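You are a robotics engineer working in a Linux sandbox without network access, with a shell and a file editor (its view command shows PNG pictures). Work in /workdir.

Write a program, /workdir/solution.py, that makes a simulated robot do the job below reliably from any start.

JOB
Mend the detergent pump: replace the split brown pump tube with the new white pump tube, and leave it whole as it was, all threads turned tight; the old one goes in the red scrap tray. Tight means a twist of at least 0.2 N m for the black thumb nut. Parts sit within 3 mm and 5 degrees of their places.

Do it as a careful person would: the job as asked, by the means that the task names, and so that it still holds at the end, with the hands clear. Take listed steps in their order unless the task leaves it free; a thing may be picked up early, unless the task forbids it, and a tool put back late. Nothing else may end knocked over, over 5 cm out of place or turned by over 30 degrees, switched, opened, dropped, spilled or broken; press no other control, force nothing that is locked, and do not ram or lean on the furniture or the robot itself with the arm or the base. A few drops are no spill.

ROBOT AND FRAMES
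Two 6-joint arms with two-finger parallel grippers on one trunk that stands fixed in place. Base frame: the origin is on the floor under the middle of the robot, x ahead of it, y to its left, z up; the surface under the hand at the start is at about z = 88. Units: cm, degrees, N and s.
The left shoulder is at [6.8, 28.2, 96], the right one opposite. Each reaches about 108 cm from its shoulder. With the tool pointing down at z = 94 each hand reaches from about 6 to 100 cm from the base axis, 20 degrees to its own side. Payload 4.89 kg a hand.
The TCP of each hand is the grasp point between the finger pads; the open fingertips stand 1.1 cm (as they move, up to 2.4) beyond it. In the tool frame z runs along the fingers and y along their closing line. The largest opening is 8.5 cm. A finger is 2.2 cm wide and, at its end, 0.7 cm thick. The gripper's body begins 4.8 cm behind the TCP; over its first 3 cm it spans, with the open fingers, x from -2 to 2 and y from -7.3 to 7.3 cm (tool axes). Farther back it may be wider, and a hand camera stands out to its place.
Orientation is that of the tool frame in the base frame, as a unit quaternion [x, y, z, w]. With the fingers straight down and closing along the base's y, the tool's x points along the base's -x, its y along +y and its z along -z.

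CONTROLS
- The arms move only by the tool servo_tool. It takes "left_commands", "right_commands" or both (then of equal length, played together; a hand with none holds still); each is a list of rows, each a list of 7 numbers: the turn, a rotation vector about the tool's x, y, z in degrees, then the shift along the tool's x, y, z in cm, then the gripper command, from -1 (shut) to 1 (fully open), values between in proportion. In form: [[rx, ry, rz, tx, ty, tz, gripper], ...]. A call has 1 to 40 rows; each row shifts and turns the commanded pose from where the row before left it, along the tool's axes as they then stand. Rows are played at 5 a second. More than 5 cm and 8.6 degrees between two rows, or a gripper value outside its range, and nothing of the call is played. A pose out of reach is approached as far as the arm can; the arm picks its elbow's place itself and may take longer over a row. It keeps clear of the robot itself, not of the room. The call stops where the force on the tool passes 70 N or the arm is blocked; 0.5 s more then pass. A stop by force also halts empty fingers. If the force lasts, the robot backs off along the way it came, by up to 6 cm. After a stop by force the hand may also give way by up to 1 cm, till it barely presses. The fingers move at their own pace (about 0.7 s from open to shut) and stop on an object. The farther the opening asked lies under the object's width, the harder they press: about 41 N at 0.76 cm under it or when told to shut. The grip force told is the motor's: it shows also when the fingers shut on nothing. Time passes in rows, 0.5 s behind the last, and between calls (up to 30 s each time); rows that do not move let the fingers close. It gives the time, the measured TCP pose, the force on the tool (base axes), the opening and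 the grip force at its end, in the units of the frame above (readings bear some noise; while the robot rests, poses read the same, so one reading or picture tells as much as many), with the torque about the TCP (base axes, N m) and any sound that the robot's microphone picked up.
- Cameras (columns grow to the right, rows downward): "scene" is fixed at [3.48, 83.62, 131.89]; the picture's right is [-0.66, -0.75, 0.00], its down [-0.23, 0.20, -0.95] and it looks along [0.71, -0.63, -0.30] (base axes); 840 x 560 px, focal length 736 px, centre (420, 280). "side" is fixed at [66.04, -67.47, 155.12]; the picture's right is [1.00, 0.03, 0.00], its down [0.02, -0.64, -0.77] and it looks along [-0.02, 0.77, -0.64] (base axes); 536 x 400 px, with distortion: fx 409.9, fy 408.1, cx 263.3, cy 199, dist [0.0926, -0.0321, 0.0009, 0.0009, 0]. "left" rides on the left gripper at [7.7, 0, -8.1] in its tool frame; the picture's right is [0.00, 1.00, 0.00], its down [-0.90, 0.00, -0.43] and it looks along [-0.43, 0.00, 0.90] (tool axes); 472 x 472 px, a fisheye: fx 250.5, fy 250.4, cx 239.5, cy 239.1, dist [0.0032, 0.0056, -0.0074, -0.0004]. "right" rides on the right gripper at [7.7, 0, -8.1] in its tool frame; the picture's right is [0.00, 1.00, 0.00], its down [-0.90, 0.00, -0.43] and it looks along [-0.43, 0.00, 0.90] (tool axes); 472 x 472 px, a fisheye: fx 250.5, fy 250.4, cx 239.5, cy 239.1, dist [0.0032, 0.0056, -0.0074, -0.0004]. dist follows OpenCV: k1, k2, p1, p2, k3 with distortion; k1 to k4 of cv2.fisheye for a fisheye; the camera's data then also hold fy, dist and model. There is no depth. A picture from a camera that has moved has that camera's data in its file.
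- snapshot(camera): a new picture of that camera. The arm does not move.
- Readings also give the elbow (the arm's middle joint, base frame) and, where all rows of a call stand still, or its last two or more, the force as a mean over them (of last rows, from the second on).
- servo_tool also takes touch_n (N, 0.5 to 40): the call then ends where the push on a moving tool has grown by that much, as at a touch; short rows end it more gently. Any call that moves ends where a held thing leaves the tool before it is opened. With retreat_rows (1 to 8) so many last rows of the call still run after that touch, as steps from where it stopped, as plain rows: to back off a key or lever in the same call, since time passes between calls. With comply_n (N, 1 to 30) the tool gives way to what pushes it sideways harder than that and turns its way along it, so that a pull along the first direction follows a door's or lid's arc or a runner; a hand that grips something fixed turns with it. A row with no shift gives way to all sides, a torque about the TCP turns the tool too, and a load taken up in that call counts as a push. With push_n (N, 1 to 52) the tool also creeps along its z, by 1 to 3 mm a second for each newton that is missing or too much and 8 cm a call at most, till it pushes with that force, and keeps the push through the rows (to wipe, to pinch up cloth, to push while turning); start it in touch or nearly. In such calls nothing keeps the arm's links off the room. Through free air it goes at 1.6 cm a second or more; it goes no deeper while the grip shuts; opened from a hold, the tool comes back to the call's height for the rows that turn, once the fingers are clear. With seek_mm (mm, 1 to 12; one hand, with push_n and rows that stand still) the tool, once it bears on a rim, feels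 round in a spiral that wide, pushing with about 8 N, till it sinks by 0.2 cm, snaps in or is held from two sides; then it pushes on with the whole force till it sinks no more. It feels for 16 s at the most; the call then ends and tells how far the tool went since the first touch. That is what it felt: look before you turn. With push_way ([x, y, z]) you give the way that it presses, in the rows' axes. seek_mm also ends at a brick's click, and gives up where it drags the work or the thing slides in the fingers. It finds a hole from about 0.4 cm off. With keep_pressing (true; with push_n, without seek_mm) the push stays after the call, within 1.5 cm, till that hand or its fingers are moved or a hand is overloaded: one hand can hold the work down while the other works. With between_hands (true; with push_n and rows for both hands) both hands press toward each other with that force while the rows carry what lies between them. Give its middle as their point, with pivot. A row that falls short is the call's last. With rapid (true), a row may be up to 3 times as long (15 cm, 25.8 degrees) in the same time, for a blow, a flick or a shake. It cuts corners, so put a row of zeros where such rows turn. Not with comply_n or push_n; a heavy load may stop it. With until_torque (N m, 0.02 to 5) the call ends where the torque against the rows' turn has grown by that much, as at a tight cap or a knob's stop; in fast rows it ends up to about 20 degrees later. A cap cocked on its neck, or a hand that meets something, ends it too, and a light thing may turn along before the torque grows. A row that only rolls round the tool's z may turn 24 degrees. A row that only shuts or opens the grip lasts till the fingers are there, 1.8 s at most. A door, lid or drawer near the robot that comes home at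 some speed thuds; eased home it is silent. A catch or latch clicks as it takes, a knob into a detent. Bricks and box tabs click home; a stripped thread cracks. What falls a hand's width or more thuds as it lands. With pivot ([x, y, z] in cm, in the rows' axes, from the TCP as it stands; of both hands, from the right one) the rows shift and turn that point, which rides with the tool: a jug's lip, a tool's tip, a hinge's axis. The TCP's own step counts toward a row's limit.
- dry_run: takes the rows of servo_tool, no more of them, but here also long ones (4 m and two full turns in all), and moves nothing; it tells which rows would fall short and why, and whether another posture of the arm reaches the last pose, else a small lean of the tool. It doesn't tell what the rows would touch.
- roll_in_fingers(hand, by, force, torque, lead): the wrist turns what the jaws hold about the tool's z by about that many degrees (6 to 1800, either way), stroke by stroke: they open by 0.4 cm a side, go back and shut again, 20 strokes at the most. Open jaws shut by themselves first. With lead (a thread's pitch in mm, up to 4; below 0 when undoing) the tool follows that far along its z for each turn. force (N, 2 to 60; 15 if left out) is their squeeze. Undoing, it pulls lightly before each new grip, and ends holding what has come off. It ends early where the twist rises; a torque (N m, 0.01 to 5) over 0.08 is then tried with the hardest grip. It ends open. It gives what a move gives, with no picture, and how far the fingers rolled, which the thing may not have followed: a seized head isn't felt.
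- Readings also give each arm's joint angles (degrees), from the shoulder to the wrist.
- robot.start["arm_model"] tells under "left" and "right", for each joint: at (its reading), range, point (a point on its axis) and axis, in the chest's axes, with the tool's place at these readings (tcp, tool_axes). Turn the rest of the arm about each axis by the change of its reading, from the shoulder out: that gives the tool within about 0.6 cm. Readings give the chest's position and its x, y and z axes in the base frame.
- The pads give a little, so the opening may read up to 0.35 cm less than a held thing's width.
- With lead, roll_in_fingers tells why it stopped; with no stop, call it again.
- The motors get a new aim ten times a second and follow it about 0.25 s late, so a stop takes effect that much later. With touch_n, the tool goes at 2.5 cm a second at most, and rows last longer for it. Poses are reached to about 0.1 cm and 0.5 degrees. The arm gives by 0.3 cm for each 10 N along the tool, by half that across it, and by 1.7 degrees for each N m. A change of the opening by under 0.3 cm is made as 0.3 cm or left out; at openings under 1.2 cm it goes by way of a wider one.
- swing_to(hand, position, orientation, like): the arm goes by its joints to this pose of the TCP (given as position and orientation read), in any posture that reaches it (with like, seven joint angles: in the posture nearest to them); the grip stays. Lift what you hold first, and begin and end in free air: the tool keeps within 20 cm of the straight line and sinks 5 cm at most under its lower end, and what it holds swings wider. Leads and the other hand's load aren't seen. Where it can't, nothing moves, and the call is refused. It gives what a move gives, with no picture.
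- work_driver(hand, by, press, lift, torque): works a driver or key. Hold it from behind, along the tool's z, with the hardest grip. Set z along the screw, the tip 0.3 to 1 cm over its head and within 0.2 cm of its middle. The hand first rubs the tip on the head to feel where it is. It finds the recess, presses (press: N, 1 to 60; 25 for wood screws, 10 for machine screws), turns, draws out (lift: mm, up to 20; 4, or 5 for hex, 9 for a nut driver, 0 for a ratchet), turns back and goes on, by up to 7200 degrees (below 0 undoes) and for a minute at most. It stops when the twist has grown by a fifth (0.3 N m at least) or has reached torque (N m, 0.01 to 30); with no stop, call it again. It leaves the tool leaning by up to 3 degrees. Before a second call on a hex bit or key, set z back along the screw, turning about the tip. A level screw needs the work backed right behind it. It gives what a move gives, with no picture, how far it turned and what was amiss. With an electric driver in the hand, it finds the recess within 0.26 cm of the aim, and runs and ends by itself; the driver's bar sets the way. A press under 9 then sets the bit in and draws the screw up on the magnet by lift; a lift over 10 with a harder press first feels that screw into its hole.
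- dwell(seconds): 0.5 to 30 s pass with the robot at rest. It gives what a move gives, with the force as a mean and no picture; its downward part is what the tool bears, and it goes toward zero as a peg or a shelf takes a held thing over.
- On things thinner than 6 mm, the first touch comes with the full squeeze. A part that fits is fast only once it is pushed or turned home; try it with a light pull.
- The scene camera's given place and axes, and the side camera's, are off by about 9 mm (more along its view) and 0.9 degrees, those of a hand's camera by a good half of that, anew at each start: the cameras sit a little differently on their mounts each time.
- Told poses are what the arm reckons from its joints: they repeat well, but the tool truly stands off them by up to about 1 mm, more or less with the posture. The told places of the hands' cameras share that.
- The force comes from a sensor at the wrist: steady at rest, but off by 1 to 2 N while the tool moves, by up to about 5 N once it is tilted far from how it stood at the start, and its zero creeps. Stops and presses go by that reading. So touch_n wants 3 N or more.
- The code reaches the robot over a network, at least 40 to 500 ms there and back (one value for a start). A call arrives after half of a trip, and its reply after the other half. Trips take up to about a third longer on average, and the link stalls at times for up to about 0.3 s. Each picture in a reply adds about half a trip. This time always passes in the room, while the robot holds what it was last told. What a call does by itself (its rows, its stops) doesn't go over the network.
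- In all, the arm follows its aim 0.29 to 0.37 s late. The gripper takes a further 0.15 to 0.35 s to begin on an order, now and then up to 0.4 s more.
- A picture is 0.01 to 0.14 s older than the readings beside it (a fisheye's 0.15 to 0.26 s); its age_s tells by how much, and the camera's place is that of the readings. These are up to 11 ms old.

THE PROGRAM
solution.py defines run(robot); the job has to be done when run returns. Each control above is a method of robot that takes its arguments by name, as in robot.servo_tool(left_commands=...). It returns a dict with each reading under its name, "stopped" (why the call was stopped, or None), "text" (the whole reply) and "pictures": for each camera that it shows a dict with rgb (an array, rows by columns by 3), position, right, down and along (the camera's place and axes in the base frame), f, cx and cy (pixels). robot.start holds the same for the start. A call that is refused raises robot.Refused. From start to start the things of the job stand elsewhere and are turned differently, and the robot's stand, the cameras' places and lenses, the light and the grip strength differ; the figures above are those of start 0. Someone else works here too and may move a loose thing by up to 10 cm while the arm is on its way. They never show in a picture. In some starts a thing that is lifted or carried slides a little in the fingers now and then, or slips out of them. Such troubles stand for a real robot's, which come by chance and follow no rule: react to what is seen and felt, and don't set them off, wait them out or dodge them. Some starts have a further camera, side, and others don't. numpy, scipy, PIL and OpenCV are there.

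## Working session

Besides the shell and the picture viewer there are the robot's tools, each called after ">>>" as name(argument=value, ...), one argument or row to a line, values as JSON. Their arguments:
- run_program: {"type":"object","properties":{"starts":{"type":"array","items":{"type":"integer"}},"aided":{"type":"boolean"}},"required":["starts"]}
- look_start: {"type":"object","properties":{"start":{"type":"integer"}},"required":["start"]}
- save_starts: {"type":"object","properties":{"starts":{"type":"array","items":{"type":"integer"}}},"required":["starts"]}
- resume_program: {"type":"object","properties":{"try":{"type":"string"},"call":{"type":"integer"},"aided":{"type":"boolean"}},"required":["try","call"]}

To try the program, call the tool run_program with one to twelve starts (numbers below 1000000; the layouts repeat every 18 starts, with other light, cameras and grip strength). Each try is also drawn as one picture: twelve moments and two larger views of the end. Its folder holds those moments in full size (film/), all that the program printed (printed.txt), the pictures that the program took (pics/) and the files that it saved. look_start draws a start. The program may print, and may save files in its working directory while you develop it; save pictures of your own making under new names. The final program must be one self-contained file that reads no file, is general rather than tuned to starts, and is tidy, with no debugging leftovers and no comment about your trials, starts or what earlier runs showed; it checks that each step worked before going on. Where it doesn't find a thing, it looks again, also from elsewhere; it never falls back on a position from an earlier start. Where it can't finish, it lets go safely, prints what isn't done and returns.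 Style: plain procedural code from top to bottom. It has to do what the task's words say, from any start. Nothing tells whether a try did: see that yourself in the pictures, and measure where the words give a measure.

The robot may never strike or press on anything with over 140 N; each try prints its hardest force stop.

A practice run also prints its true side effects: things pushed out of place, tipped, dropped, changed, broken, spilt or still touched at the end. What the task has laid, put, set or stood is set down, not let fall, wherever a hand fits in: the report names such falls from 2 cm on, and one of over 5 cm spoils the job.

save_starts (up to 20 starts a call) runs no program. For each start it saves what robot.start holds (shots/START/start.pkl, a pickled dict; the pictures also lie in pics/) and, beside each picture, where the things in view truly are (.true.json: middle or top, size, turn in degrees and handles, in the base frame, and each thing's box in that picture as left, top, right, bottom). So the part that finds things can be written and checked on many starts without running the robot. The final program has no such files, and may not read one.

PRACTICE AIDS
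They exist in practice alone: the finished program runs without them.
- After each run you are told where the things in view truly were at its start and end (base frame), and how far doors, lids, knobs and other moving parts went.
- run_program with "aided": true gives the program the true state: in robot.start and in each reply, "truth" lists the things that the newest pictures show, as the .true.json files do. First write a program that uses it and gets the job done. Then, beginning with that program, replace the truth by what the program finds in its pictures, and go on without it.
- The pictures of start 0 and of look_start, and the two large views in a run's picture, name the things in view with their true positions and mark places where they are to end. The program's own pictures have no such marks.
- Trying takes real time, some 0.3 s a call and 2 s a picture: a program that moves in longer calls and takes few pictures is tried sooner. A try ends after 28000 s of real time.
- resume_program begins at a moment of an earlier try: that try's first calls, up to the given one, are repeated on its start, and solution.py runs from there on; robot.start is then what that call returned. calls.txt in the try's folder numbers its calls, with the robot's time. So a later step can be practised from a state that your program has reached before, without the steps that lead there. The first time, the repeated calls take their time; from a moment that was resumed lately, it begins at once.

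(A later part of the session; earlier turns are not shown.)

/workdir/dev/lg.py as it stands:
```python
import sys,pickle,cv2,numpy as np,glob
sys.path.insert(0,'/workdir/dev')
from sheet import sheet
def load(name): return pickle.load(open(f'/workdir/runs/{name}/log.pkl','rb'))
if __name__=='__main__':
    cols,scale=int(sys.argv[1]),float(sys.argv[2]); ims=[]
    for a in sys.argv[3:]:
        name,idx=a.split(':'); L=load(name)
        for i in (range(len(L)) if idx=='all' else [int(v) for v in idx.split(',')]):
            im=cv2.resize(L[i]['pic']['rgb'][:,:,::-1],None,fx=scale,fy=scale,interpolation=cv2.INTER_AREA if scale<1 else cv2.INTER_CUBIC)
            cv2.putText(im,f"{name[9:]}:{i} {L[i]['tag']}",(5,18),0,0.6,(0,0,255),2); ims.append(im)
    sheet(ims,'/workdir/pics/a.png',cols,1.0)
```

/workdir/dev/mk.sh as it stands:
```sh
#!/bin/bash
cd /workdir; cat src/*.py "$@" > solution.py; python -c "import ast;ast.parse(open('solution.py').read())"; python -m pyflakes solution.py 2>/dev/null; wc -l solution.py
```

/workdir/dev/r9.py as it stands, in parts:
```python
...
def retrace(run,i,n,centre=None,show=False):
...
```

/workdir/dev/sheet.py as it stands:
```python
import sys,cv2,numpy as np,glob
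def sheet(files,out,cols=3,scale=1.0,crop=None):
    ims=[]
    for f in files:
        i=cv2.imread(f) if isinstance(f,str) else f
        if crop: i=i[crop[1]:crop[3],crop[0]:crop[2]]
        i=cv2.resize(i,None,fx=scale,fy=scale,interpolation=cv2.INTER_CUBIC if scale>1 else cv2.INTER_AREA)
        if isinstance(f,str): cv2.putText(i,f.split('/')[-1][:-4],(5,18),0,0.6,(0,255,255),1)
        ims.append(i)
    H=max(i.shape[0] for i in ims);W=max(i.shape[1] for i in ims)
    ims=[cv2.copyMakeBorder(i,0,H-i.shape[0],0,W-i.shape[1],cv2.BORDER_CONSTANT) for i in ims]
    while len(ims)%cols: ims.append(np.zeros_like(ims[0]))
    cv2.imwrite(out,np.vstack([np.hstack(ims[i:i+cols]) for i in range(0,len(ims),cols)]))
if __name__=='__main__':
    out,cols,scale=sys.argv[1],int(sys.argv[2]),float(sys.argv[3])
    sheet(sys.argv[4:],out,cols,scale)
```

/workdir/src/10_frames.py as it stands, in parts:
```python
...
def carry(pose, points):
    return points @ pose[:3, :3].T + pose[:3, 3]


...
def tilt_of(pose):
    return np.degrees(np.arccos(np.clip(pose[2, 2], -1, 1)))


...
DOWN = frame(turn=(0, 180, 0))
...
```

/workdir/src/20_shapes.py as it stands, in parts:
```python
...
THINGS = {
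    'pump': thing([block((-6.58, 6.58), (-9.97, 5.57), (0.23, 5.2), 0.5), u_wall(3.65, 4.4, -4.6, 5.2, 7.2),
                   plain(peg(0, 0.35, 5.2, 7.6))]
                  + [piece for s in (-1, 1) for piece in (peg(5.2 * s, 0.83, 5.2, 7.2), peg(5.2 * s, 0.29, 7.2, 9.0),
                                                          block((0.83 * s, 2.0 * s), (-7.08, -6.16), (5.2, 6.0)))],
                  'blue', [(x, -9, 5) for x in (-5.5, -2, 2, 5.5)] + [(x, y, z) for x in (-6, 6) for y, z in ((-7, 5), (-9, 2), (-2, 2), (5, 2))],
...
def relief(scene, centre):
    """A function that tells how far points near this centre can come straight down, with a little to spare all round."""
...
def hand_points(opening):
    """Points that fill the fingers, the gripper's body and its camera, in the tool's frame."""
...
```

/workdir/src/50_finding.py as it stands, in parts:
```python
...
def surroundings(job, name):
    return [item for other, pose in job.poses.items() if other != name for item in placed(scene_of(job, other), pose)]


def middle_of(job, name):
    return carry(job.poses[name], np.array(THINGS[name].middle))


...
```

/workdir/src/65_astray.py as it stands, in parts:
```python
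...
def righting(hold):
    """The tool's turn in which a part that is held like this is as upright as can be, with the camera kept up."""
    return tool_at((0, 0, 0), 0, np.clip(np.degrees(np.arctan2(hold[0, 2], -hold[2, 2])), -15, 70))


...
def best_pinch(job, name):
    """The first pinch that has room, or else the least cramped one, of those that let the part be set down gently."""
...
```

```bash
cd /workdir; cat src/65_astray.py src/70_job.py
```

```text
# ---------------------------------------------------------------- parts that have gone astray

def righting(hold):
    """The tool's turn in which a part that is held like this is as upright as can be, with the camera kept up."""
    return tool_at((0, 0, 0), 0, np.clip(np.degrees(np.arctan2(hold[0, 2], -hold[2, 2])), -15, 70))


def workable(job, tool):
    """Whether the arm can bring the tool to this pose from above, and keeps off the things behind the pump."""
    return (abs(wrist_angle(job.hand, tool)) < 170 and lowest(job, aloft(job, tool)) > COUNTER + 9.5
            and wrist_of(tool)[0] < max(tool[0, 3], job.poses['pump'][0, 3]) + 3)


def pinches_on(job, name):
    """Poses of the tool that would hold the part as it lies, each with the width there and the opening to come with.

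    Firm ones that set it upright come first; the more pinches have failed, the more is left to chance.
    """
    pose, options = job.poses[name], []
    for point, patch, axis, width in THINGS[name].pinches:
        x, y, z = pose[:3, :3] @ axis
        square = tool_at((0, 0, 0), np.degrees(np.arctan2(-x, y))) @ frame(turn=(-np.degrees(np.arcsin(np.clip(z, -1, 1))), 0, 0))
        whim = job.chance.uniform(0, 40 * job.misses)
        for _ in range(150 if abs(z) < 0.5 else 0):
            pitch, spare = np.clip(job.chance.normal(0, 28), -40, 40), job.chance.choice([0.8, 1.2, SPARE])
            aside, off = job.chance.uniform(-0.8, 0.8), patch * job.chance.uniform(-1, 1, 3)
            tool = frame(carry(pose, point + off)) @ square @ frame(turn=(0, pitch, 0)) @ frame((aside, 0, -fingertip(width)))
            hold = inv(tool) @ pose
            cost = tilt_of(righting(hold) @ hold) + 0.3 * tilt_of(tool @ DOWN) + 10 * (abs(aside) + norm(off) - spare) + width + whim
            options += [(cost - 15 * deep, tool @ frame((0, 0, deep)), width, width + spare) for deep in (0.3, 0.6, 1, 1.4)]
    return [option[1:] for option in sorted(options, key=lambda option: option[0])]


def best_pinch(job, name):
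    """The first pinch that has room, or else the least cramped one, of those that let the part be set down gently."""
    part, pose = THINGS[name], job.poses[name]
    scene = surroundings(job, name) + [(part, pose)]
    headroom, best, best_room = relief(scene, middle_of(job, name)), None, -1
    for tool, width, wide in pinches_on(job, name):
        room, upright, shut = headroom(carry(tool, hand_points(wide))), righting(inv(tool) @ pose), hand_points(width + 0.3)
        if room > best_room and workable(job, tool):
            fall = carry(upright @ inv(tool) @ pose, part.points)[:, 2].min() - carry(upright, shut)[:, 2].min()
            if fall < 0.7 and clearance(carry(tool, shut), scene) > 0:
                best, best_room = (tool, width, wide), room
                if room > 0:
                    break
    if not best:
        raise Lost
    return best


def lay_aside(job):
    """Set the held part down by touch, well away from everything and as upright as can be, and draw the fingers out."""
    spot = free_spot(job, THINGS[job.held].room + 2, [job.hand], (44, 40 * SIDES[job.hand], COUNTER))
    tools = [level(spot, bearing(job.hand, spot) + wrist) @ righting(job.hold) for wrist in (0, 45, -45)]
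    tools = [raised(tool, COUNTER - lowest(job, tool)) for tool in tools]
    tool = max(tools, key=lambda tool: min(3, clearance(carry(raised(tool, 3), hand_points(8.5)), surroundings(job, job.held)) // 1))
    travel(job, tool)
    if not touches(job, raised(tool, 1.5), gently=False):
        touches(job, raised(tool, -1.5))
    job.poses[job.held], job.held = tool_now(job) @ job.hold, None
    set_opening(job, opening(job) + SPARE)
    move(job, job.aim @ frame((0, 0, -6)), 0.5)


def retrieve(job, name):
    """Find the part anew. Tells whether it can be taken in the usual way; if not, it is moved and set more upright."""
    part = THINGS[name]
    if name in job.mounted:
        job.poses[name] = job.poses['pump'] @ job.mounted.pop(name)
    rise(job)
    set_opening(job, 8.5)
    trace(job, name)
    pose = job.poses[name]
    above = np.clip(pose[2, 3] - seat_of(job, name)[2, 3], 0, TURNS * PITCH) * ('nut' in name)
    if tilt_of(pose) < 12 and near(handy(job, name, pose), seat_of(job, name, above), 0.35, 6):
        job.mounted[name] = raised(part.seat, above)
        del job.poses[name]
        return True
    if off_counter(name, pose) < 1.3 and tilt_of(pose) < 12:
        if relief(surroundings(job, name), middle_of(job, name))(carry(grip_of(job, name), hand_points(part.width + SPARE))) > -0.1:
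            return True
    tool, width, wide = best_pinch(job, name)
    job.misses += 1
    travel(job, raised(tool, 3.5))
    take(job, tool, width, wide)
    job.hold, job.misses = inv(job.aim) @ pose, 0
    lift(job, name)
    lay_aside(job)
    return False


def shift(job, name, put, lost=False):
    """Take the part and put it, anew whenever it slips out or doesn't end where it should."""
    for _ in range(16):
        try:
            lost = lost and not retrieve(job, name)
            if not lost:
                if not job.held:
                    pick(job, name)
                if put(job, name):
                    job.to_do.pop(0)
                    return
        except Lost:
            lost = True
    raise Trouble(f"the {name} doesn't get to its place")


# ---------------------------------------------------------------- the job

TAKEN_OFF = ('first nut', 'second nut', 'cover', 'rotor', 'old tube')
PUT_ON = ('new tube', 'rotor', 'cover', 'first nut', 'second nut')


def best_hand(job, *names):
    return max(SIDES, key=lambda hand: min(ceiling(hand, middle_of(job, name)) for name in names))


def mend(job):
    survey(job)
    worker = best_hand(job, 'pump', 'new tube')
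    use(job, worker)
    calibrate(job, 'pump')
    for name in TAKEN_OFF:
        shift(job, name, park)

    use(job, best_hand(job, 'tray', 'old tube'))
    if job.hand not in job.mounts:
        calibrate(job, 'old tube')
    shift(job, 'old tube', scrap)

    use(job, worker)
    for name in PUT_ON:
        shift(job, name, mount, lost=name == 'new tube')


def let_go(job):
    """Put down what the hand still holds and take the hand away."""
    try:
        if job.held:
            lay_aside(job)
    except Lost:
        pass
    back_off(job)
    rest(job)


def run(robot):
    job = SimpleNamespace(robot=robot, reading=robot.start, hand='left', grip=1.0, held=None, hold=None, mounts={}, poses={},
                          mounted={name: THINGS[name].seat for name in TAKEN_OFF}, bare=np.zeros(PLOT.shape[:2]),
                          chance=np.random.default_rng(0), misses=0,
                          to_do=[f'take off the {name}' for name in TAKEN_OFF] + ['put the old tube in the tray']
                          + [f'put on the {name}' for name in PUT_ON])
    job.aim = tool_now(job)
    try:
        mend(job)
    except (Trouble, robot.Refused) as trouble:
        print(f'Stopped because {trouble}.')
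    try:
        let_go(job)
    except (Trouble, robot.Refused) as trouble:
        print(f'The hand is not clear because {trouble}.')
    print('Not done: ' + ', '.join(job.to_do) + '.' if job.to_do else 'The pump is mended.')
```

```bash
cd /workdir; cat dev/wrap.py; cat dev/x3.py; cat dev/p1.py; cat dev/r9.py; cat dev/off.py; cat dev/sum.sh; ls runs | tail -20
```

```text
# ======== development logging (not part of the final program)
import pickle, time, traceback, functools
_F = open('dev.txt', 'w'); _LOG = []; _J = [None]; _N = [0]; _TRUTH = [None]
np.set_printoptions(precision=2, suppress=True, linewidth=200)
def say(*a):
    print(*a, file=_F); _F.flush()
_NAMES = {'pump': ('detergent pump', (0, -2.2, 4.5)), 'tray': ('red scrap tray', (0, 0, 1.4)), 'old tube': ('split brown pump tube', (0, -1.3, 1.72)),
          'new tube': ('new white pump tube', (0, -1.3, 1.72)), 'rotor': ('pump rotor', (0, 0, 1.6)), 'cover': ('clear pump cover', (0, 0, 1.1)),
          'first nut': ('black thumb nut', (0, 0, 0.75)), 'second nut': ('black thumb nut', (0, 0, 0.75))}
def _err(name, pose):
    n, c = _NAMES[name]; c = carry(pose, np.array(c))
    ts = [t for t in (_TRUTH[0] or []) if t['name'] == n and 'centre' in t]
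    if not ts: return ''
    t = min(ts, key=lambda t: norm(c - t['centre']))
    return ' ERR %s yaw %.1f tilt %.1f/%s' % (c - t['centre'], wrapped(yaw_of(pose) - t['yaw']) if THINGS[name].repeat else 0, tilt_of(pose), t['tilt'])
class _Robot:
    def __init__(s, r): s.r = r; s.start = r.start; s.Refused = r.Refused
    def __getattr__(s, k):
        def call(**kw):
            r = getattr(s.r, k)(**kw); _N[0] += 1
            if k == 'snapshot': _TRUTH[0] = r.get('truth'); return r
            h = _J[0].hand if _J[0] else 'left'
            extra = [l for l in r['text'].split('\n') if not l.startswith(('clock', 'chest', 'left_', 'right_', 'left joints', 'right joints'))]
            if extra or k == 'roll_in_fingers' or 'touch_n' in kw:
                say('      #%d t%.0f %s %s p%s F%s T%s op%.2f %s' % (_N[0], r['clock'], k[:5], {a: b for a, b in kw.items() if 'commands' not in a and a != 'hand'}, r[h + '_position'], r[h + '_force'], r[h + '_wrist_torque'], r[h + '_opening'], '; '.join(extra)[:200]))
            return r
        return call
def _wrap(fname, after=None, before=True):
    f = globals()[fname]
    def g(job, *a, **k):
        _J[0] = job
        args = [x if isinstance(x, (str, int, float)) else getattr(x, '__name__', '') for x in a]
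        if before: say('#%d t%.0f' % (_N[0], job.reading['clock']), fname, *args)
        try: out = f(job, *a, **k)
        except Exception as e:
            if fname in ('pick', 'park', 'scrap', 'mount', 'mend', 'retrieve'): say('   !!', fname, repr(e), 'tool', tool_now(job)[:3, 3], 'op', opening(job))
            raise
        if after: after(job, out, *a)
        return out
    g.__name__ = fname
    globals()[fname] = g
def _after_look(job, view):
    _LOG.append(dict(tag=job.held or '', cam=job.hand, pic=view.lens, reading={k: v for k, v in job.reading.items() if k not in ('pictures', 'truth')}, truth=_TRUTH[0], call=_N[0],
                     state={k: (dict(v) if isinstance(v, dict) else v) for k, v in vars(job).items() if k not in ('robot', 'reading', 'bare', 'chance')}))
    with open('look%03d.pkl' % (len(_LOG) - 1), 'wb') as f: pickle.dump(_LOG[-1], f)
    s = '   look %d at %s w%.0f' % (len(_LOG) - 1, view.tool[:3, 3], wrist_angle(job.hand, view.tool))
    if job.held and len(_FITS) >= 3:
        nominal = min((inv(tool_at(THINGS[job.held].grip, a)) for a in (0, 180)), key=lambda n: norm(turn_of(inv(n) @ job.hold)))
        d = inv(PADS) @ job.hold @ inv(nominal) @ PADS
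        s += ' HOLD %s %s m%.2f' % (d[:3, 3], turn_of(d), max(x.match for x in _FITS[-3:])) + _err(job.held, view.tool @ job.hold)
    say(s)
_FITS = []; _fit = fit
def fit(*a, **k):
    _FITS.append(_fit(*a, **k)); return _FITS[-1]
_sighting = sighting
def sighting(job, view, name, *a, **k):
    n = len(_FITS); t = time.time(); f = _sighting(job, view, name, *a, **k)
    rest_ = [x for x in _FITS[n:] if (not f or apart(x.pose, f.pose) > 1) and x.shown > 0.4]
    second = max(rest_, key=lambda x: x.match, default=None)
    say('      see', name, 'NONE' if not f else '%s y%.0f m%.2f s%.2f c%.2f' % (f.pose[:3, 3], yaw_of(f.pose), f.match, f.shown, f.colour) + _err(name, f.pose),
        '' if not second else '| 2nd m%.2f c%.2f %s' % (second.match, second.colour, second.pose[:2, 3].round()), '%.1fs' % (time.time() - t))
    return f
_true_mount = true_mount
def true_mount(*a):
    m, p, r = _true_mount(*a); d = inv(MOUNT) @ m; say('   mount', d[:3, 3], turn_of(d), 'rms %.3f' % r); return m, p, r
_tracing = tracing
def tracing(job, views, name, centre):
    n = len(_FITS); t = time.time(); f = _tracing(job, views, name, centre)
    pts = THINGS[name].points; say('      TR', len(_LOG) - 3, name.replace(' ', '_'), *np.round(centre, 2))
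    rest_ = [x for x in _FITS[n:] if x.shown > 0.4 and (not f or norm(carry(x.pose, pts).mean(0) - carry(f.pose, pts).mean(0)) > 1 or x.pose[:3, 2] @ f.pose[:3, 2] < 0.9)]
    second = max(rest_, key=lambda x: x.match, default=None)
    say('      TRACE', name, 'NONE' if not f else '%s y%.0f m%.2f s%.2f c%.2f' % (f.pose[:3, 3], yaw_of(f.pose), f.match, f.shown, f.colour) + _err(name, f.pose),
        '' if not second else '| 2nd m%.2f c%.2f %s t%.0f' % (second.match, second.colour, second.pose[:3, 3].round(1), tilt_of(second.pose)), '%.1fs' % (time.time() - t))
    return f
_wrap('look', _after_look, False)
for _n in ('mend', 'survey', 'calibrate', 'find', 'pick', 'unscrew', 'let_go', 'lay_aside', 'tighten'): _wrap(_n)
for _n in ('park', 'scrap', 'mount', 'retrieve'): _wrap(_n, lambda job, out, *a, _n=_n: say('   ->', _n, out))
_check_seat = check_seat
def check_seat(job, name):
    try: _check_seat(job, name)
    finally:
        if name in job.mounted:
            d = inv(seat_of(job, name)) @ _FITS[-1].pose
            say('   seat m%.2f s%.2f' % (_FITS[-1].match, _FITS[-1].shown), 'off', d[:3, 3], turn_of(d), _err(name, seat_of(job, name)))
_wrap('lower', lambda job, out, goal, way: say('   lower gap %.2f' % gap_to(job, goal)), False)
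_wrap('take', lambda job, out, *a: say('   taken op %.2f' % opening(job)), False)
_wrap('best_pinch', lambda job, out, name: say('   pinch', out[0][:3, 3], 'lean %.0f w%.0f width %.1f wide %.1f left %.0f' % (tilt_of(out[0] @ DOWN), wrist_angle(job.hand, out[0]), out[1], out[2],
      tilt_of(righting(inv(out[0]) @ job.poses[name]) @ inv(out[0]) @ job.poses[name]))), False)
_run = run
def run(robot):
    t = time.time()
    try: _run(_Robot(robot))
    except Exception: say(traceback.format_exc()); raise
    say('real %.0f s, %d calls' % (time.time() - t, _N[0]))


# ======== experiment: let parts fall near the pump in the real flow
_X = dict(rng=None, n=0, busy=False, last=None)
_move = move
def move(job, pose, step=4.0):
    if _X['rng'] is None: _X['rng'] = np.random.default_rng(int(job.robot.start['pictures']['scene']['rgb'].sum()) + SEED)
    rng = _X['rng']
    if job.held and _X['n'] < MAXN and step > 1 and 'pump' in job.poses:
        a, b = job.aim[:3, 3], pose[:3, 3]
        ss = [s for s in np.linspace(0.05, 1, 20) if norm((a + s * (b - a) - middle_of(job, 'pump'))[:2]) < 11.5]
        flat = norm((a - b)[:2]) > 4
        if ss and norm(a - b) > 1.5 and rng.random() < (P_FLAT if flat else P_UP) * WEIGHT.get(job.held.split()[-1], 1):
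            rows = rows_to(job, pose, 1.0); k = max(1, int(rng.choice(ss) * len(rows)))
            rows = rows[:k] + [[0, 0, 0, 0, 0, 0, -1]]
            play(job, rows); settle(job); _X['n'] += 1
            say('DROP', job.held, 'at', (inv(job.poses['pump']) @ tool_now(job) @ job.hold)[:3, 3])
            set_opening(job, opening(job) + 1.5); job.robot.dwell(seconds=1.5)
            if tool_now(job)[2, 3] < aloft(job, job.aim)[2, 3] - 0.5: rise(job)
            job.grip = -1.0
            job.poses[job.held], job.held = tool_now(job) @ job.hold, None
            raise Lost
    _move(job, pose, step)
_retrieve = retrieve; _T0 = time.time()
def retrieve(job, name):
    if time.time() - _T0 > LIMIT: raise Trouble('the experiment is over')
    return _retrieve(job, name)
SEED = 0; MAXN = 5; P_FLAT = 0.45; P_UP = 0.2; WEIGHT = {'nut': 0.7}; LIMIT = 4200
import sys; sys.path.insert(0,'/workdir/dev')
from off import *
def plan(run,i,name,n=1):
    # state after trace is in the look following
    e,job,v=state(run,i)
    for m in range(n):
        job.misses=m; t=time.time()
        try: tool,w,wide=best_pinch(job,name)
        except Lost: print('none'); continue
        pose=job.poses[name]; hr=relief(surroundings(job,name)+[(THINGS[name],pose)],middle_of(job,name))
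        hold=inv(tool)@pose
        print(run,i,name,'tilt %.0f'%tilt_of(pose),tool[:3,3].round(2),'lean %.0f width %.2f wide %.2f room %.2f left %.0f'%(tilt_of(tool@DOWN),w,wide,hr(carry(tool,hand_points(wide))),tilt_of(righting(hold)@hold)),'tip in part',carry(inv(hold),np.array([0,0,2.4])).round(2),'%.1fs'%(time.time()-t))
if __name__=='__main__':
    plan('021_start0',68,'rotor',4); plan('021_start0',80,'rotor',2)
    import re
    L=open('/workdir/runs/021_start23/dev.txt').read()
    print(re.findall(r'TR (\d+) (\S+)',L))
    plan('021_start23',24,'cover',2); plan('021_start23',46,'cover',2); plan('021_start23',62,'cover',1)
    L=open('/workdir/runs/021_start0/dev.txt').read()
    print(re.findall(r'TR (\d+) (\S+)',L))
import sys; sys.path.insert(0,'/workdir/dev')
from off import *
import vt
G=vt.tracing.__globals__
def retrace(run,i,n,centre=None,show=False):
    S_=[state(run,k) for k in (i,i+1,i+2)]; e,job,_=S_[-1]; views=[s[2] for s in S_]
    for s in S_[:2]: e['truth']=(e['truth'] or [])+[t for t in s[0]['truth'] or []]
    F=[]; of=G['fit']
    def fit2(*a,**k): F.append(of(*a,**k)); return F[-1]
    G['fit']=fit2; t=time.time()
    try: f=tracing(job,views,n,views[0].tool[:2,3] if centre is None else np.array(centre))
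    finally: G['fit']=of
    pts=THINGS[n].points
    same=[bool(f) and norm(carry(x.pose, pts).mean(0) - carry(f.pose, pts).mean(0)) < .5 and x.pose[:3, 2] @ f.pose[:3, 2] > 0.97 and x.match>f.match-.1 for x in F]
    oth=max([x for x,s in zip(F,same) if not s and x.shown>.4 and not (f and norm(carry(x.pose, pts).mean(0) - carry(f.pose, pts).mean(0)) < 1 and x.pose[:3, 2] @ f.pose[:3, 2] > 0.9)],key=lambda x:x.match,default=None)
    print(run[4:],i,n,f and fs(f)+' z%.1f'%f.pose[2,3]+err(e,n,f.pose),'hits',np.flatnonzero(same)[:4],'| 2nd',oth and fs(oth)+' t%.0f'%tilt_of(oth.pose),'%.0fs'%(time.time()-t))
    return e,job,views,f,F
if __name__=='__main__':
    retrace('020_start1',20,'cover'); retrace('020_start0',35,'new tube'); retrace('019_start4',33,'old tube'); retrace('019_start4',12,'first nut'); retrace('019_start4',36,'old tube')
    ims=[]
    for run in ['020_start0','020_start1','017_start5','019_start4']:
        b=np.max([bare_counter(state(run,i)[2]) for i in range(6)],axis=0)
        ims.append(cv2.applyColorMap(np.uint8(np.clip(b*20,0,255))[::-1,::-1].T.copy(),cv2.COLORMAP_JET))
    sheet(ims,'/workdir/pics/a.png',2,2.0)
import sys,time,glob,pickle; sys.path.insert(0,'/workdir/dev')
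from vt import *
from lk import lk
_NAMES = {'pump': ('detergent pump', (0, -2.2, 4.5)), 'tray': ('red scrap tray', (0, 0, 1.4)), 'old tube': ('split brown pump tube', (0, -1.3, 1.72)),
          'new tube': ('new white pump tube', (0, -1.3, 1.72)), 'rotor': ('pump rotor', (0, 0, 1.6)), 'cover': ('clear pump cover', (0, 0, 1.1)),
          'first nut': ('black thumb nut', (0, 0, 0.75)), 'second nut': ('black thumb nut', (0, 0, 0.75))}
def err(e,name,pose):
    n, c = _NAMES[name]; c = carry(pose, np.array(c))
    ts = [t for t in (e['truth'] or []) if t['name'] == n and 'centre' in t]
    if not ts: return ''
    t = min(ts, key=lambda t: norm(c - t['centre']))
    return ' ERR %s yaw %.1f tilt %.1f/%s' % (c - t['centre'], wrapped(yaw_of(pose) - t['yaw']) if THINGS[name].repeat else 0, tilt_of(pose), t['tilt'])
def state(run,i):
    e=lk(run,i); job=SimpleNamespace(**e['state'],reading=e['reading'],chance=np.random.default_rng(0)); p=e['pic']
    tool=tool_now(job); tool[:3,:3]=Rotation.from_matrix(np.c_[p['right'],p['down'],p['along']]@MOUNT[:3,:3].T).as_matrix()
    return e,job,make_view(p,tool,job.mounts.get(job.hand,MOUNT),opening(job))
def fs(f): return 'm%.2f s%.2f c%.2f'%(f.match,f.shown,f.colour)
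#!/bin/bash
for r in "$@"; do echo "== $r"; /workdir/dev/log.sh $r | grep -i "DROP\|!!\|retrieve\|TRACE\|pinch\|real\|False\|left the\|find \|mount \[\|lower gap [0-9]*[1-9]\.\|lower gap 0\.[3-9]\|seat m0.[0-6]\|Traceback\|Error\|out of reach\|heard" | grep -v "\-> retrieve True" | cut -c1-170; done
020_start0
020_start1
021_start0
021_start23
022_start1
022_start4
023_start3
023_start5
023_start8
023_start9
024_start14
024_start2
024_start3
024_start8
025_start10
025_start11
025_start12
025_start13
025_start6
025_start7
```

```bash
cd /workdir; for r in 025_start7 025_start10 025_start11; do echo == $r; grep -n "DROP\| TR \|TRACE" runs/$r/dev.txt | cut -c1-190 | head -14; done; cat dev/vt.py | head -30
```

```text
== 025_start7
68:DROP cover at [-0.02  0.08  9.94]
75:      TR 18 cover 64.22 27.3
76:      TRACE cover [64.29 27.25 95.14] y-33 m0.82 s0.94 c1.00 ERR [-0.   -0.05 -0.06] yaw -0.1 tilt 0.1/0 | 2nd m0.30 c0.87 [60.6 25.3 92.3] t1 50.3s
96:DROP rotor at [-0.09  0.01  9.87]
103:      TR 25 rotor 64.18 27.28
104:      TRACE rotor [64.25 27.16 93.18] y-33 m0.66 s0.96 c1.00 ERR [-0.03 -0.03 -0.02] yaw -0.1 tilt 0.9/0 | 2nd m0.30 c1.00 [64.3 27.1 96.2] t180 18.8s
111:DROP rotor at [ 0.04 -0.04  8.99]
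118:      TR 29 rotor 64.25 27.15
119:      TRACE rotor [64.21 27.15 93.14] y145 m0.65 s0.94 c1.00 ERR [ 0.02 -0.03 -0.06] yaw 179.3 tilt 0.8/0 | 2nd m0.27 c1.00 [64.2 27.2 96.1] t179 50.6s
140:DROP old tube at [ 1.83 -7.52 10.76]
147:      TR 36 old_tube 60.62 18.19
148:      TRACE old tube [47.5  17.57 89.09] y67 m0.70 s0.95 c0.93 ERR [-0.46  0.22  2.24] yaw 179.4 tilt 12.1/167 | 2nd m0.37 c0.78 [47.4 17.6 88.6] t6 56.6s
153:      TR 39 old_tube 49.31 16.82
154:      TRACE old tube [47.52 17.54 89.07] y68 m0.68 s1.00 c0.87 ERR [-0.45  0.19  2.23] yaw 179.6 tilt 12.5/167 | 2nd m0.41 c0.58 [47.1 17.6 90.1] t32 58.8s
== 025_start10
95:DROP old tube at [ 1.75 -5.76 10.75]
102:      TR 24 old_tube 60.84 11.62
103:      TRACE old tube [46.04  8.33 89.03] y70 m0.76 s0.98 c0.93 ERR [-0.5   0.25  2.18] yaw -179.6 tilt 12.2/167 | 2nd m0.42 c0.79 [47.   8.1 89.4] t30 42.3s
108:      TR 27 old_tube 47.88 7.67
109:      TRACE old tube [46.07  8.3  89.06] y70 m0.75 s1.00 c0.87 ERR [-0.47  0.2   2.22] yaw -179.9 tilt 12.2/167 | 2nd m0.45 c0.80 [46.1  8.3 88.7] t2 37.9s
118:      TR 30 old_tube 47.91 7.64
119:      TRACE old tube [45.32  8.44 89.03] y70 m0.74 s1.00 c0.87 ERR [-0.51  0.13  2.08] yaw -179.8 tilt 11.8/167 | 2nd m0.46 c0.87 [45.2  8.4 89.4] t28 54.4s
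129:      TR 33 old_tube 47.16 7.77
130:      TRACE old tube [44.74  8.79 89.03] y68 m0.74 s1.00 c0.87 ERR [-0.51  0.18  2.19] yaw 179.4 tilt 12.3/167 | 2nd m0.46 c0.86 [44.6  8.8 89.4] t28 44.5s
139:      TR 36 old_tube 46.56 8.08
140:      TRACE old tube [44.5   8.89 89.01] y69 m0.75 s1.00 c0.87 ERR [-0.46  0.17  2.17] yaw 179.6 tilt 12.4/167 | 2nd m0.47 c0.87 [44.4  8.9 89.3] t28 42.8s
149:      TR 39 old_tube 46.32 8.18
150:      TRACE old tube [43.5   7.46 89.  ] y67 m0.81 s1.00 c0.87 ERR [-0.47  0.23  2.16] yaw 179.5 tilt 12.6/166 | 2nd m0.38 c0.68 [43.5  7.5 89.1] t17 42.3s
160:      TR 42 old_tube 45.3 6.71
== 025_start11
41:DROP first nut at [ 8.65 -4.05 10.79]
49:      TR 12 first_nut 59.08 5.98
50:      TRACE first nut [59.02  5.95 87.86] y114 m0.86 s0.89 c0.77 ERR [-0.06 -0.03 -0.09] yaw 0.0 tilt 2.0/0 | 2nd m0.48 c0.77 [59.2  6.1 89.9] t165 2.0s
59:      TR 15 first_nut 59.02 5.95
60:      TRACE first nut [50.83  9.87 87.91] y57 m0.96 s1.00 c0.98 ERR [-0.07 -0.02 -0.04] yaw 0.0 tilt 0.5/0 | 2nd m0.62 c0.98 [50.8  9.9 89.9] t179 1.9s
65:      TR 18 first_nut 50.83 9.87
66:      TRACE first nut [50.84  9.89 87.85] y-75 m0.91 s1.00 c0.67 ERR [-0.05  0.   -0.1 ] yaw 0.0 tilt 1.7/0 | 2nd m0.59 c0.67 [57.3  8.6 89.2] t67 2.5s
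128:DROP old tube at [ 4.26  2.51 10.8 ]
135:      TR 34 old_tube 65.84 5.52
136:      TRACE old tube [65.57  1.99 92.79] y-145 m0.83 s0.99 c1.00 ERR [-0.02 -0.02 -0.06] yaw 5.6 tilt 44.7/45 | 2nd m0.41 c0.94 [65.5  1.9 93. ] t48 71.3s
141:DROP old tube at [ 5.72  1.38 12.41]
148:      TR 37 old_tube 63.57 5.24
149:      TRACE old tube [64.08  3.94 93.61] y-75 m0.86 s0.99 c1.00 ERR [-0.02 -0.05 -0.01] yaw -5.6 tilt 42.3/42 | 2nd m0.32 c0.73 [63.8  3.8 93.9] t34 44.7s
154:DROP old tube at [ 4.41 -2.93 15.09]
import sys,time,glob; sys.path.insert(0,'/workdir/dev')
exec(''.join(open(f).read() for f in sorted(glob.glob('/workdir/src/[1-9]*.py'))))
from lg import load
from sheet import sheet
np.set_printoptions(precision=2,suppress=True,linewidth=200)
I=np.eye(4)
def view_of(e,K=I):
    pic=e['pic']; h=e['cam']
    C=np.eye(4); C[:3,:3]=Rotation.from_matrix(np.stack([pic['right'],pic['down'],pic['along']],1)).as_matrix()
    T=C@inv(MOUNT); T[:3,3]=e['reading'][h+'_position']
    return make_view(pic,T,MOUNT@K,e['reading'][h+'_opening'])
def tr(e,name,dy=0,dz=0):
    t=[t for t in e['truth'] if t['name']==name and 'centre' in t]
    return level(t[0]['centre'],t[0]['yaw'])@frame((0,-dy,-dz)) if t else None
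def overlay(view,scene=None,pose=None,others=(),sc=2,size=None,tag='',mask=False):
    im=cv2.resize(view.lens['rgb'][:,:,::-1].copy(),None,fx=sc,fy=sc,interpolation=cv2.INTER_CUBIC)
    if mask:
        cs,_=cv2.findContours(cv2.resize(view.clear,None,fx=sc,fy=sc,interpolation=0),cv2.RETR_LIST,cv2.CHAIN_APPROX_SIMPLE); cv2.drawContours(im,cs,-1,(255,0,255),1)
    if scene:
        eye=camera_of(view)[:3,3]; E=edges_of(scene); P,_=outline(E,pose,eye)
        E=E[~hidden(P,eye,placed(scene,pose)+list(others))&in_picture(view,P)]
        if len(E):
          at,n=seen_edges(view,E,pose); off=nearest_edge(view,at,n,2)
          for p,nn,o in zip(at,n,off):
            q=(p+.5)*sc-.5; t=nn[::-1]*[1,-1]*sc*.6
            cv2.line(im,tuple(int(round(v*16)) for v in q-t),tuple(int(round(v*16)) for v in q+t),(0,255,0) if abs(o)<1.2 else (0,0,255),1,cv2.LINE_AA,4)
          if size:
            c=(at.max(0)+at.min(0))/2; h=np.ptp(at,axis=0).max()/2+12; b=(np.clip([*(c-h),*(c+h)],0,472)*sc).astype(int)
            im=im[b[1]:b[3],b[0]:b[2]]
    if size: im=cv2.resize(im,(size,size),interpolation=cv2.INTER_AREA)
```

```bash
cd /workdir; cat > dev/p2.py <<'E'
import sys; sys.path.insert(0,'/workdir/dev')
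from r9 import *
for run,i,c in (('025_start7',39,(49.31,16.82)),('025_start10',27,(47.88,7.67))):
    e,job,views,f,F=retrace(run,i,'old tube',c); name='old tube'
    job.poses[name]=f.pose
    for m in range(3):
        job.misses=m; t=time.time()
        try: tool,w,wide=best_pinch(job,name)
        except Lost: print('none'); continue
        pose=job.poses[name]; hr=relief(surroundings(job,name)+[(THINGS[name],pose)],middle_of(job,name))
        hold=inv(tool)@pose
        print(run,i,name,'tilt %.0f'%tilt_of(pose),tool[:3,3].round(2),'lean %.0f width %.2f wide %.2f room %.2f left %.0f'%(tilt_of(tool@DOWN),w,wide,hr(carry(tool,hand_points(wide))),tilt_of(righting(hold)@hold)),'tip in part',carry(inv(hold),np.array([0,0,2.4])).round(2),'%.1fs'%(time.time()-t))
E
python dev/p2.py
```

```text
start7 39 old tube m0.86 s1.00 c0.91 z90.2 ERR [ 0.01  0.   -0.01] yaw -0.1 tilt 167.0/167 hits [0 1 4 7] | 2nd m0.68 s1.00 c0.87 t13 72s
025_start7 39 old tube tilt 167 [51.99 15.37 91.6 ] lean 42 width 1.40 wide 3.00 room 0.71 left 70 tip in part [-1.25 -5.4   1.61] 3.6s
025_start7 39 old tube tilt 167 [51.74 14.81 91.68] lean 38 width 1.40 wide 3.00 room 0.75 left 74 tip in part [-0.51 -5.4   1.63] 3.6s
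025_start7 39 old tube tilt 167 [52.26 15.98 91.51] lean 21 width 1.40 wide 3.00 room 0.57 left 94 tip in part [ 0.29 -5.4   2.17] 3.9s
start10 27 old tube m0.91 s1.00 c0.87 z90.2 ERR [-0.01  0.02 -0.02] yaw -2.1 tilt 167.2/167 hits [0 1 4 7] | 2nd m0.75 s1.00 c0.87 t12 86s
025_start10 27 old tube tilt 167 [50.65  6.34 91.58] lean 42 width 1.40 wide 3.00 room 0.69 left 70 tip in part [-1.26 -5.4   1.61] 3.7s
025_start10 27 old tube tilt 167 [50.42  5.77 91.67] lean 38 width 1.40 wide 3.00 room 0.74 left 74 tip in part [-0.51 -5.4   1.63] 3.8s
025_start10 27 old tube tilt 167 [50.77  6.74 91.68] lean 30 width 1.40 wide 3.00 room 0.60 left 83 tip in part [ 0.96 -5.4   1.82] 3.7s
```

```bash
cd /workdir; dev/mk.sh dev/wrap.py dev/x3.py
```

```text
1361 solution.py
```

>>> run_program(
  starts=[7,10,11,15,16,17],
  aided=true,
)

```text
start 7: the program ran to its end; ended at 1825 s after 657 calls; force stops 0; side effects: none; picture: runs/026_start7/film.png
truly, at the start (base frame, cm): detergent pump middle [63.1, 25.4, 92.5], turned -33.0 degrees; new white pump tube middle [67.5, 43.0, 90.2], turned 96.0 degrees; pump rotor middle [64.3, 27.2, 94.8], turned -33.0 degrees; clear pump cover middle [64.3, 27.2, 96.3], turned -33.0 degrees; black thumb nut middle [59.9, 30.0, 96.3], turned -33.0 degrees; black thumb nut middle [68.6, 24.4, 96.3], turned -33.0 degrees; split brown pump tube middle [63.5, 26.1, 94.9], turned -33.0 degrees; red scrap tray top [64.5, -19.5, 88.4], turned -118.0 degrees; spares board middle [72.5, 50.7, 88.4], turned -84.0 degrees
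truly, at the end (base frame, cm): detergent pump middle [63.0, 25.4, 92.5], turned -33.0 degrees; new white pump tube middle [63.6, 26.2, 94.9], turned -33.0 degrees; pump rotor middle [64.3, 27.3, 94.8], turned -34.0 degrees; clear pump cover middle [64.3, 27.3, 96.3], turned -33.0 degrees; black thumb nut middle [59.9, 30.1, 96.3], turned -135.0 degrees; black thumb nut middle [68.6, 24.4, 96.3], turned -150.0 degrees; split brown pump tube middle [64.5, -18.8, 90.1], turned 9.0 degrees; red scrap tray top [64.5, -19.5, 88.4], turned -118.0 degrees; hardness meter middle [64.7, -42.3, 88.9], turned -93.0 degrees; hardness meter power button middle [64.3, -50.4, 90.2], slid to -0.0 (shut 0.0, open 0.4); fork drawer middle [49.6, 49.3, 73.7], slid to 0.0 (shut 0.0, open 36.8); test kit drawer middle [49.5, -49.2, 73.8], slid to 0.0 (shut 0.0, open 36.8); red scrap tray middle [64.5, -19.5, 89.4], turned -118.0 degrees; probe thermometer middle [72.7, -42.3, 88.9], turned -86.0 degrees; probe thermometer power button middle [73.2, -50.4, 90.2], slid to -0.0 (shut 0.0, open 0.4); spares board middle [72.5, 50.7, 88.4], turned -84.0 degrees
truly, parts that move: fork drawer slides from 0 (shut) to 368 (open) mm: 0 at the start, 0 to 0 on the way, 0 at the end; hardness meter power button slides from 0 (shut) to 4 (open) mm: -0 at the start, -0 to -0 on the way, -0 at the end; probe thermometer power button slides from 0 (shut) to 4 (open) mm: -0 at the start, -0 to -0 on the way, -0 at the end; spoon drawer slides from 0 (shut) to 368 (open) mm: 0 at the start, 0 to 0 on the way, 0 at the end; test kit drawer slides from 0 (shut) to 368 (open) mm: 0 at the start, 0 to 0 on the way, 0 at the end
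The pump is mended.

start 10: the program ran to its end; ended at 2161 s after 760 calls; force stops 0; side effects: none; picture: runs/026_start10/film.png
truly, at the start (base frame, cm): detergent pump middle [63.4, 16.9, 92.5], turned -43.0 degrees; new white pump tube middle [71.3, 44.1, 90.5], turned -37.0 degrees; pump rotor middle [64.9, 18.5, 94.8], turned -43.0 degrees; clear pump cover middle [64.9, 18.5, 96.3], turned -43.0 degrees; black thumb nut middle [61.0, 22.0, 96.3], turned -43.0 degrees; black thumb nut middle [68.7, 15.0, 96.3], turned -43.0 degrees; split brown pump tube middle [64.0, 17.5, 94.9], turned -43.0 degrees; red scrap tray top [68.1, -15.0, 88.4], turned -107.0 degrees; red scrap tray middle [68.1, -15.0, 89.4], turned -107.0 degrees; spares board middle [71.5, 48.3, 88.4], turned -71.0 degrees
truly, at the end (base frame, cm): detergent pump middle [63.4, 16.9, 92.5], turned -43.0 degrees; new white pump tube middle [64.0, 17.6, 94.9], turned -42.0 degrees; pump rotor middle [64.9, 18.5, 94.8], turned 138.0 degrees; clear pump cover middle [65.0, 18.5, 96.3], turned -43.0 degrees; black thumb nut middle [61.1, 22.0, 96.3], turned -137.0 degrees; black thumb nut middle [68.7, 15.0, 96.3], turned -149.0 degrees; split brown pump tube middle [68.4, -15.7, 90.1], turned -168.0 degrees; red scrap tray top [68.1, -15.0, 88.4], turned -107.0 degrees; hardness meter middle [64.7, -47.3, 88.9], turned -93.0 degrees; hardness meter power button middle [64.3, -55.4, 90.2], slid to -0.0 (shut 0.0, open 0.4); fork drawer middle [49.6, 44.3, 73.7], slid to 0.0 (shut 0.0, open 36.8); test kit drawer middle [49.5, -54.2, 73.8], slid to 0.0 (shut 0.0, open 36.8); spares board middle [71.5, 48.3, 88.4], turned -71.0 degrees; probe thermometer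 middle [72.7, -47.3, 88.9], turned -86.0 degrees; probe thermometer power button middle [73.2, -55.4, 90.2], slid to -0.0 (shut 0.0, open 0.4)
truly, parts that move: fork drawer slides from 0 (shut) to 368 (open) mm: 0 at the start, 0 to 0 on the way, 0 at the end; hardness meter power button slides from 0 (shut) to 4 (open) mm: -0 at the start, -0 to -0 on the way, -0 at the end; probe thermometer power button slides from 0 (shut) to 4 (open) mm: -0 at the start, -0 to -0 on the way, -0 at the end; spoon drawer slides from 0 (shut) to 368 (open) mm: 0 at the start, 0 to 0 on the way, 0 at the end; test kit drawer slides from 0 (shut) to 368 (open) mm: 0 at the start, 0 to 0 on the way, 0 at the end
The pump is mended.

start 11: the program ran to its end; ended at 518 s after 195 calls; force stops 0; side effects: none; picture: runs/026_start11/film.png
truly, at the start (base frame, cm): detergent pump middle [67.0, 10.1, 92.5], turned -140.0 degrees; new white pump tube middle [70.4, 37.6, 90.5], turned 121.0 degrees; pump rotor middle [68.4, 8.4, 94.8], turned -140.0 degrees; clear pump cover middle [68.4, 8.4, 96.3], turned -140.0 degrees; black thumb nut middle [72.4, 11.7, 96.3], turned -140.0 degrees; black thumb nut middle [64.4, 5.1, 96.3], turned -140.0 degrees; split brown pump tube middle [67.5, 9.4, 94.9], turned -140.0 degrees; red scrap tray top [77.4, -21.7, 88.4], turned -75.0 degrees; red scrap tray middle [77.4, -21.7, 89.4], turned -75.0 degrees; spares board middle [75.6, 33.7, 88.4], turned -104.0 degrees
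truly, at the end (base frame, cm): detergent pump middle [67.0, 10.1, 92.5], turned -140.0 degrees; new white pump tube middle [70.4, 37.6, 90.5], turned 121.0 degrees; pump rotor middle [68.4, 8.4, 94.8], turned -140.0 degrees; clear pump cover middle [68.4, 8.4, 96.3], turned -140.0 degrees; black thumb nut middle [72.4, 11.7, 96.3], turned -140.0 degrees; black thumb nut middle [58.7, 7.4, 88.7], turned 63.0 degrees; split brown pump tube middle [67.5, 9.4, 94.9], turned -140.0 degrees; red scrap tray top [77.4, -21.7, 88.4], turned -75.0 degrees; fork drawer middle [54.6, 34.3, 73.7], slid to 0.0 (shut 0.0, open 36.8); hardness meter middle [69.7, -57.3, 88.9], turned -93.0 degrees; spares board middle [75.6, 33.7, 88.4], turned -104.0 degrees; hardness meter power button middle [69.3, -65.4, 90.2], slid to -0.0 (shut 0.0, open 0.4)
truly, parts that move: fork drawer slides from 0 (shut) to 368 (open) mm: 0 at the start, 0 to 0 on the way, 0 at the end; hardness meter power button slides from 0 (shut) to 4 (open) mm: -0 at the start, -0 to -0 on the way, -0 at the end; probe thermometer power button slides from 0 (shut) to 4 (open) mm: -0 at the start, -0 to -0 on the way, -0 at the end; spoon drawer slides from 0 (shut) to 368 (open) mm: 0 at the start, 0 to 0 on the way, 0 at the end
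Stopped because the first nut can't be found.
Not done: take off the first nut, take off the second nut, take off the cover, take off the rotor, take off the old tube, put the old tube in the tray, put on the new tube, put on the rotor, put on the cover, put on the first nut, put on the second nut.

start 15: the program ran to its end; ended at 845 s after 290 calls; force stops 0; side effects: none; picture: runs/026_start15/film.png
truly, at the start (base frame, cm): detergent pump middle [69.5, 15.0, 92.5], turned -69.0 degrees; new white pump tube middle [72.2, 49.8, 90.3], turned 123.0 degrees; pump rotor middle [71.6, 15.8, 94.8], turned -69.0 degrees; clear pump cover middle [71.6, 15.8, 96.3], turned -69.0 degrees; black thumb nut middle [69.7, 20.6, 96.3], turned -69.0 degrees; black thumb nut middle [73.4, 10.9, 96.3], turned -69.0 degrees; split brown pump tube middle [70.3, 15.3, 94.9], turned -69.0 degrees; red scrap tray top [78.4, -18.9, 88.4], turned -67.0 degrees; spares board middle [77.2, 43.3, 88.4], turned -80.0 degrees; fork drawer middle [59.6, 44.3, 73.7], slid to 0.0 (shut 0.0, open 36.8)
truly, at the end (base frame, cm): detergent pump middle [69.5, 15.0, 92.5], turned -69.0 degrees; new white pump tube middle [72.2, 49.8, 90.3], turned 123.0 degrees; pump rotor middle [71.6, 15.8, 94.8], turned -69.0 degrees; clear pump cover middle [71.6, 15.8, 96.3], turned -69.0 degrees; black thumb nut middle [69.7, 20.6, 96.3], turned -69.0 degrees; black thumb nut middle [46.6, 39.1, 89.2], turned -77.0 degrees; split brown pump tube middle [70.3, 15.3, 94.9], turned -69.0 degrees; red scrap tray top [78.4, -18.9, 88.4], turned -67.0 degrees; fork drawer middle [59.6, 44.3, 73.7], slid to 0.0 (shut 0.0, open 36.8); test kit drawer middle [59.5, -54.2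, 73.8], slid to 0.0 (shut 0.0, open 36.8); hardness meter middle [74.7, -47.3, 88.9], turned -93.0 degrees; hardness meter power button middle [74.3, -55.4, 90.2], slid to -0.0 (shut 0.0, open 0.4)
truly, parts that move: fork drawer slides from 0 (shut) to 368 (open) mm: 0 at the start, 0 to 0 on the way, 0 at the end; hardness meter power button slides from 0 (shut) to 4 (open) mm: -0 at the start, -0 to -0 on the way, -0 at the end; probe thermometer power button slides from 0 (shut) to 4 (open) mm: -0 at the start, -0 to -0 on the way, -0 at the end; test kit drawer slides from 0 (shut) to 368 (open) mm: 0 at the start, 0 to 0 on the way, 0 at the end; spoon drawer slides from 0 (shut) to 368 (open) mm: 0 at the start, 0 to 0 on the way, 0 at the end
Stopped because the first nut can't be found.
Not done: take off the first nut, take off the second nut, take off the cover, take off the rotor, take off the old tube, put the old tube in the tray, put on the new tube, put on the rotor, put on the cover, put on the first nut, put on the second nut.

start 16: the program ran to its end; ended at 813 s after 309 calls; force stops 0; side effects: none; picture: runs/026_start16/film.png
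truly, at the start (base frame, cm): detergent pump middle [77.1, 12.6, 92.5], turned -122.0 degrees; new white pump tube middle [70.5, 30.2, 90.5], turned -176.0 degrees; pump rotor middle [79.0, 11.4, 94.8], turned -122.0 degrees; clear pump cover middle [79.0, 11.4, 96.3], turned -122.0 degrees; black thumb nut middle [81.7, 15.8, 96.3], turned -122.0 degrees; black thumb nut middle [76.2, 7.0, 96.3], turned -122.0 degrees; split brown pump tube middle [77.8, 12.1, 94.9], turned -122.0 degrees; red scrap tray top [68.0, -32.3, 88.4], turned -100.0 degrees; red scrap tray middle [68.0, -32.3, 89.4], turned -100.0 degrees
truly, at the end (base frame, cm): detergent pump middle [77.1, 12.6, 92.5], turned -122.0 degrees; new white pump tube middle [70.5, 30.2, 90.5], turned -176.0 degrees; pump rotor middle [79.0, 11.4, 94.8], turned -122.0 degrees; clear pump cover middle [79.0, 11.4, 96.3], turned -122.0 degrees; black thumb nut middle [74.2, 17.9, 94.3], turned -107.0 degrees; black thumb nut middle [58.5, 12.5, 88.7], turned -130.0 degrees; split brown pump tube middle [77.8, 12.1, 94.9], turned -122.0 degrees; red scrap tray top [68.0, -32.3, 88.4], turned -100.0 degrees; red scrap tray middle [68.0, -32.3, 89.4], turned -100.0 degrees; fork drawer middle [54.6, 34.3, 73.7], slid to 0.0 (shut 0.0, open 36.8); spares board middle [71.9, 35.6, 88.4], turned -86.0 degrees; hardness meter middle [69.7, -57.3, 88.9], turned -93.0 degrees; hardness meter power button middle [69.3, -65.4, 90.2], slid to -0.0 (shut 0.0, open 0.4)
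truly, parts that move: fork drawer slides from 0 (shut) to 368 (open) mm: 0 at the start, 0 to 0 on the way, 0 at the end; hardness meter power button slides from 0 (shut) to 4 (open) mm: -0 at the start, -0 to -0 on the way, -0 at the end; probe thermometer power button slides from 0 (shut) to 4 (open) mm: -0 at the start, -0 to -0 on the way, -0 at the end; spoon drawer slides from 0 (shut) to 368 (open) mm: 0 at the start, 0 to 0 on the way, 0 at the end
Stopped because the second nut can't be found.
Not done: take off the second nut, take off the cover, take off the rotor, take off the old tube, put the old tube in the tray, put on the new tube, put on the rotor, put on the cover, put on the first nut, put on the second nut.

start 17: the program ran to its end; ended at 2178 s after 804 calls; force stops 0; side effects: none; picture: runs/026_start17/film.png
truly, at the start (base frame, cm): detergent pump middle [63.0, -2.8, 92.5], turned -65.0 degrees; new white pump tube middle [70.3, 31.5, 90.3], turned -21.0 degrees; pump rotor middle [65.0, -1.8, 94.8], turned -65.0 degrees; clear pump cover middle [65.0, -1.8, 96.3], turned -65.0 degrees; black thumb nut middle [62.8, 2.9, 96.3], turned -65.0 degrees; black thumb nut middle [67.2, -6.5, 96.3], turned -65.0 degrees; split brown pump tube middle [63.8, -2.4, 94.9], turned -65.0 degrees; red scrap tray top [61.9, -25.4, 88.4], turned -59.0 degrees; red scrap tray middle [61.9, -25.4, 89.4], turned -59.0 degrees; spares board middle [63.9, 35.7, 88.4], turned -76.0 degrees; beaker middle [80.0, -46.0, 93.5], turned -90.0 degrees; spoon drawer middle [44.6, -15.0, 73.7], slid to 0.0 (shut 0.0, open 36.8)
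truly, at the end (base frame, cm): detergent pump middle [66.6, 0.1, 92.5], turned -16.0 degrees; new white pump tube middle [66.9, 0.8, 94.9], turned -16.0 degrees; pump rotor middle [67.2, 2.2, 94.8], turned -17.0 degrees; clear pump cover middle [67.2, 2.3, 96.3], turned -16.0 degrees; black thumb nut middle [44.6, 40.1, 88.7], turned -140.0 degrees; black thumb nut middle [72.2, 0.8, 96.3], turned -163.0 degrees; split brown pump tube middle [62.1, -26.1, 90.1], turned -177.0 degrees; red scrap tray top [61.9, -25.4, 88.4], turned -59.0 degrees; spares board middle [63.9, 35.7, 88.4], turned -76.0 degrees; red scrap tray middle [61.9, -25.4, 89.4], turned -59.0 degrees; fork drawer middle [44.6, 34.3, 73.7], slid to 0.0 (shut 0.0, open 36.8); hardness meter middle [59.7, -57.3, 88.9], turned -93.0 degrees; hardness meter power button middle [59.3, -65.4, 90.2], slid to -0.0 (shut 0.0, open 0.4); test kit drawer middle [44.5, -64.2, 73.8], slid to 0.0 (shut 0.0, open 36.8); probe thermometer middle [67.7, -57.3, 88.9], turned -86.0 degrees; spoon drawer middle [44.6, -15.0, 73.7], slid to 0.0 (shut 0.0, open 36.8)
truly, parts that move: spoon drawer slides from 0 (shut) to 368 (open) mm: 0 at the start, 0 to 0 on the way, 0 at the end; fork drawer slides from 0 (shut) to 368 (open) mm: 0 at the start, 0 to 0 on the way, 0 at the end; hardness meter power button slides from 0 (shut) to 4 (open) mm: -0 at the start, -0 to -0 on the way, -0 at the end; probe thermometer power button slides from 0 (shut) to 4 (open) mm: -0 at the start, -0 to -0 on the way, -0 at the end; test kit drawer slides from 0 (shut) to 368 (open) mm: 0 at the start, 0 to 0 on the way, 0 at the end
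Stopped because the second nut doesn't get to its place.
Not done: put on the second nut.
```

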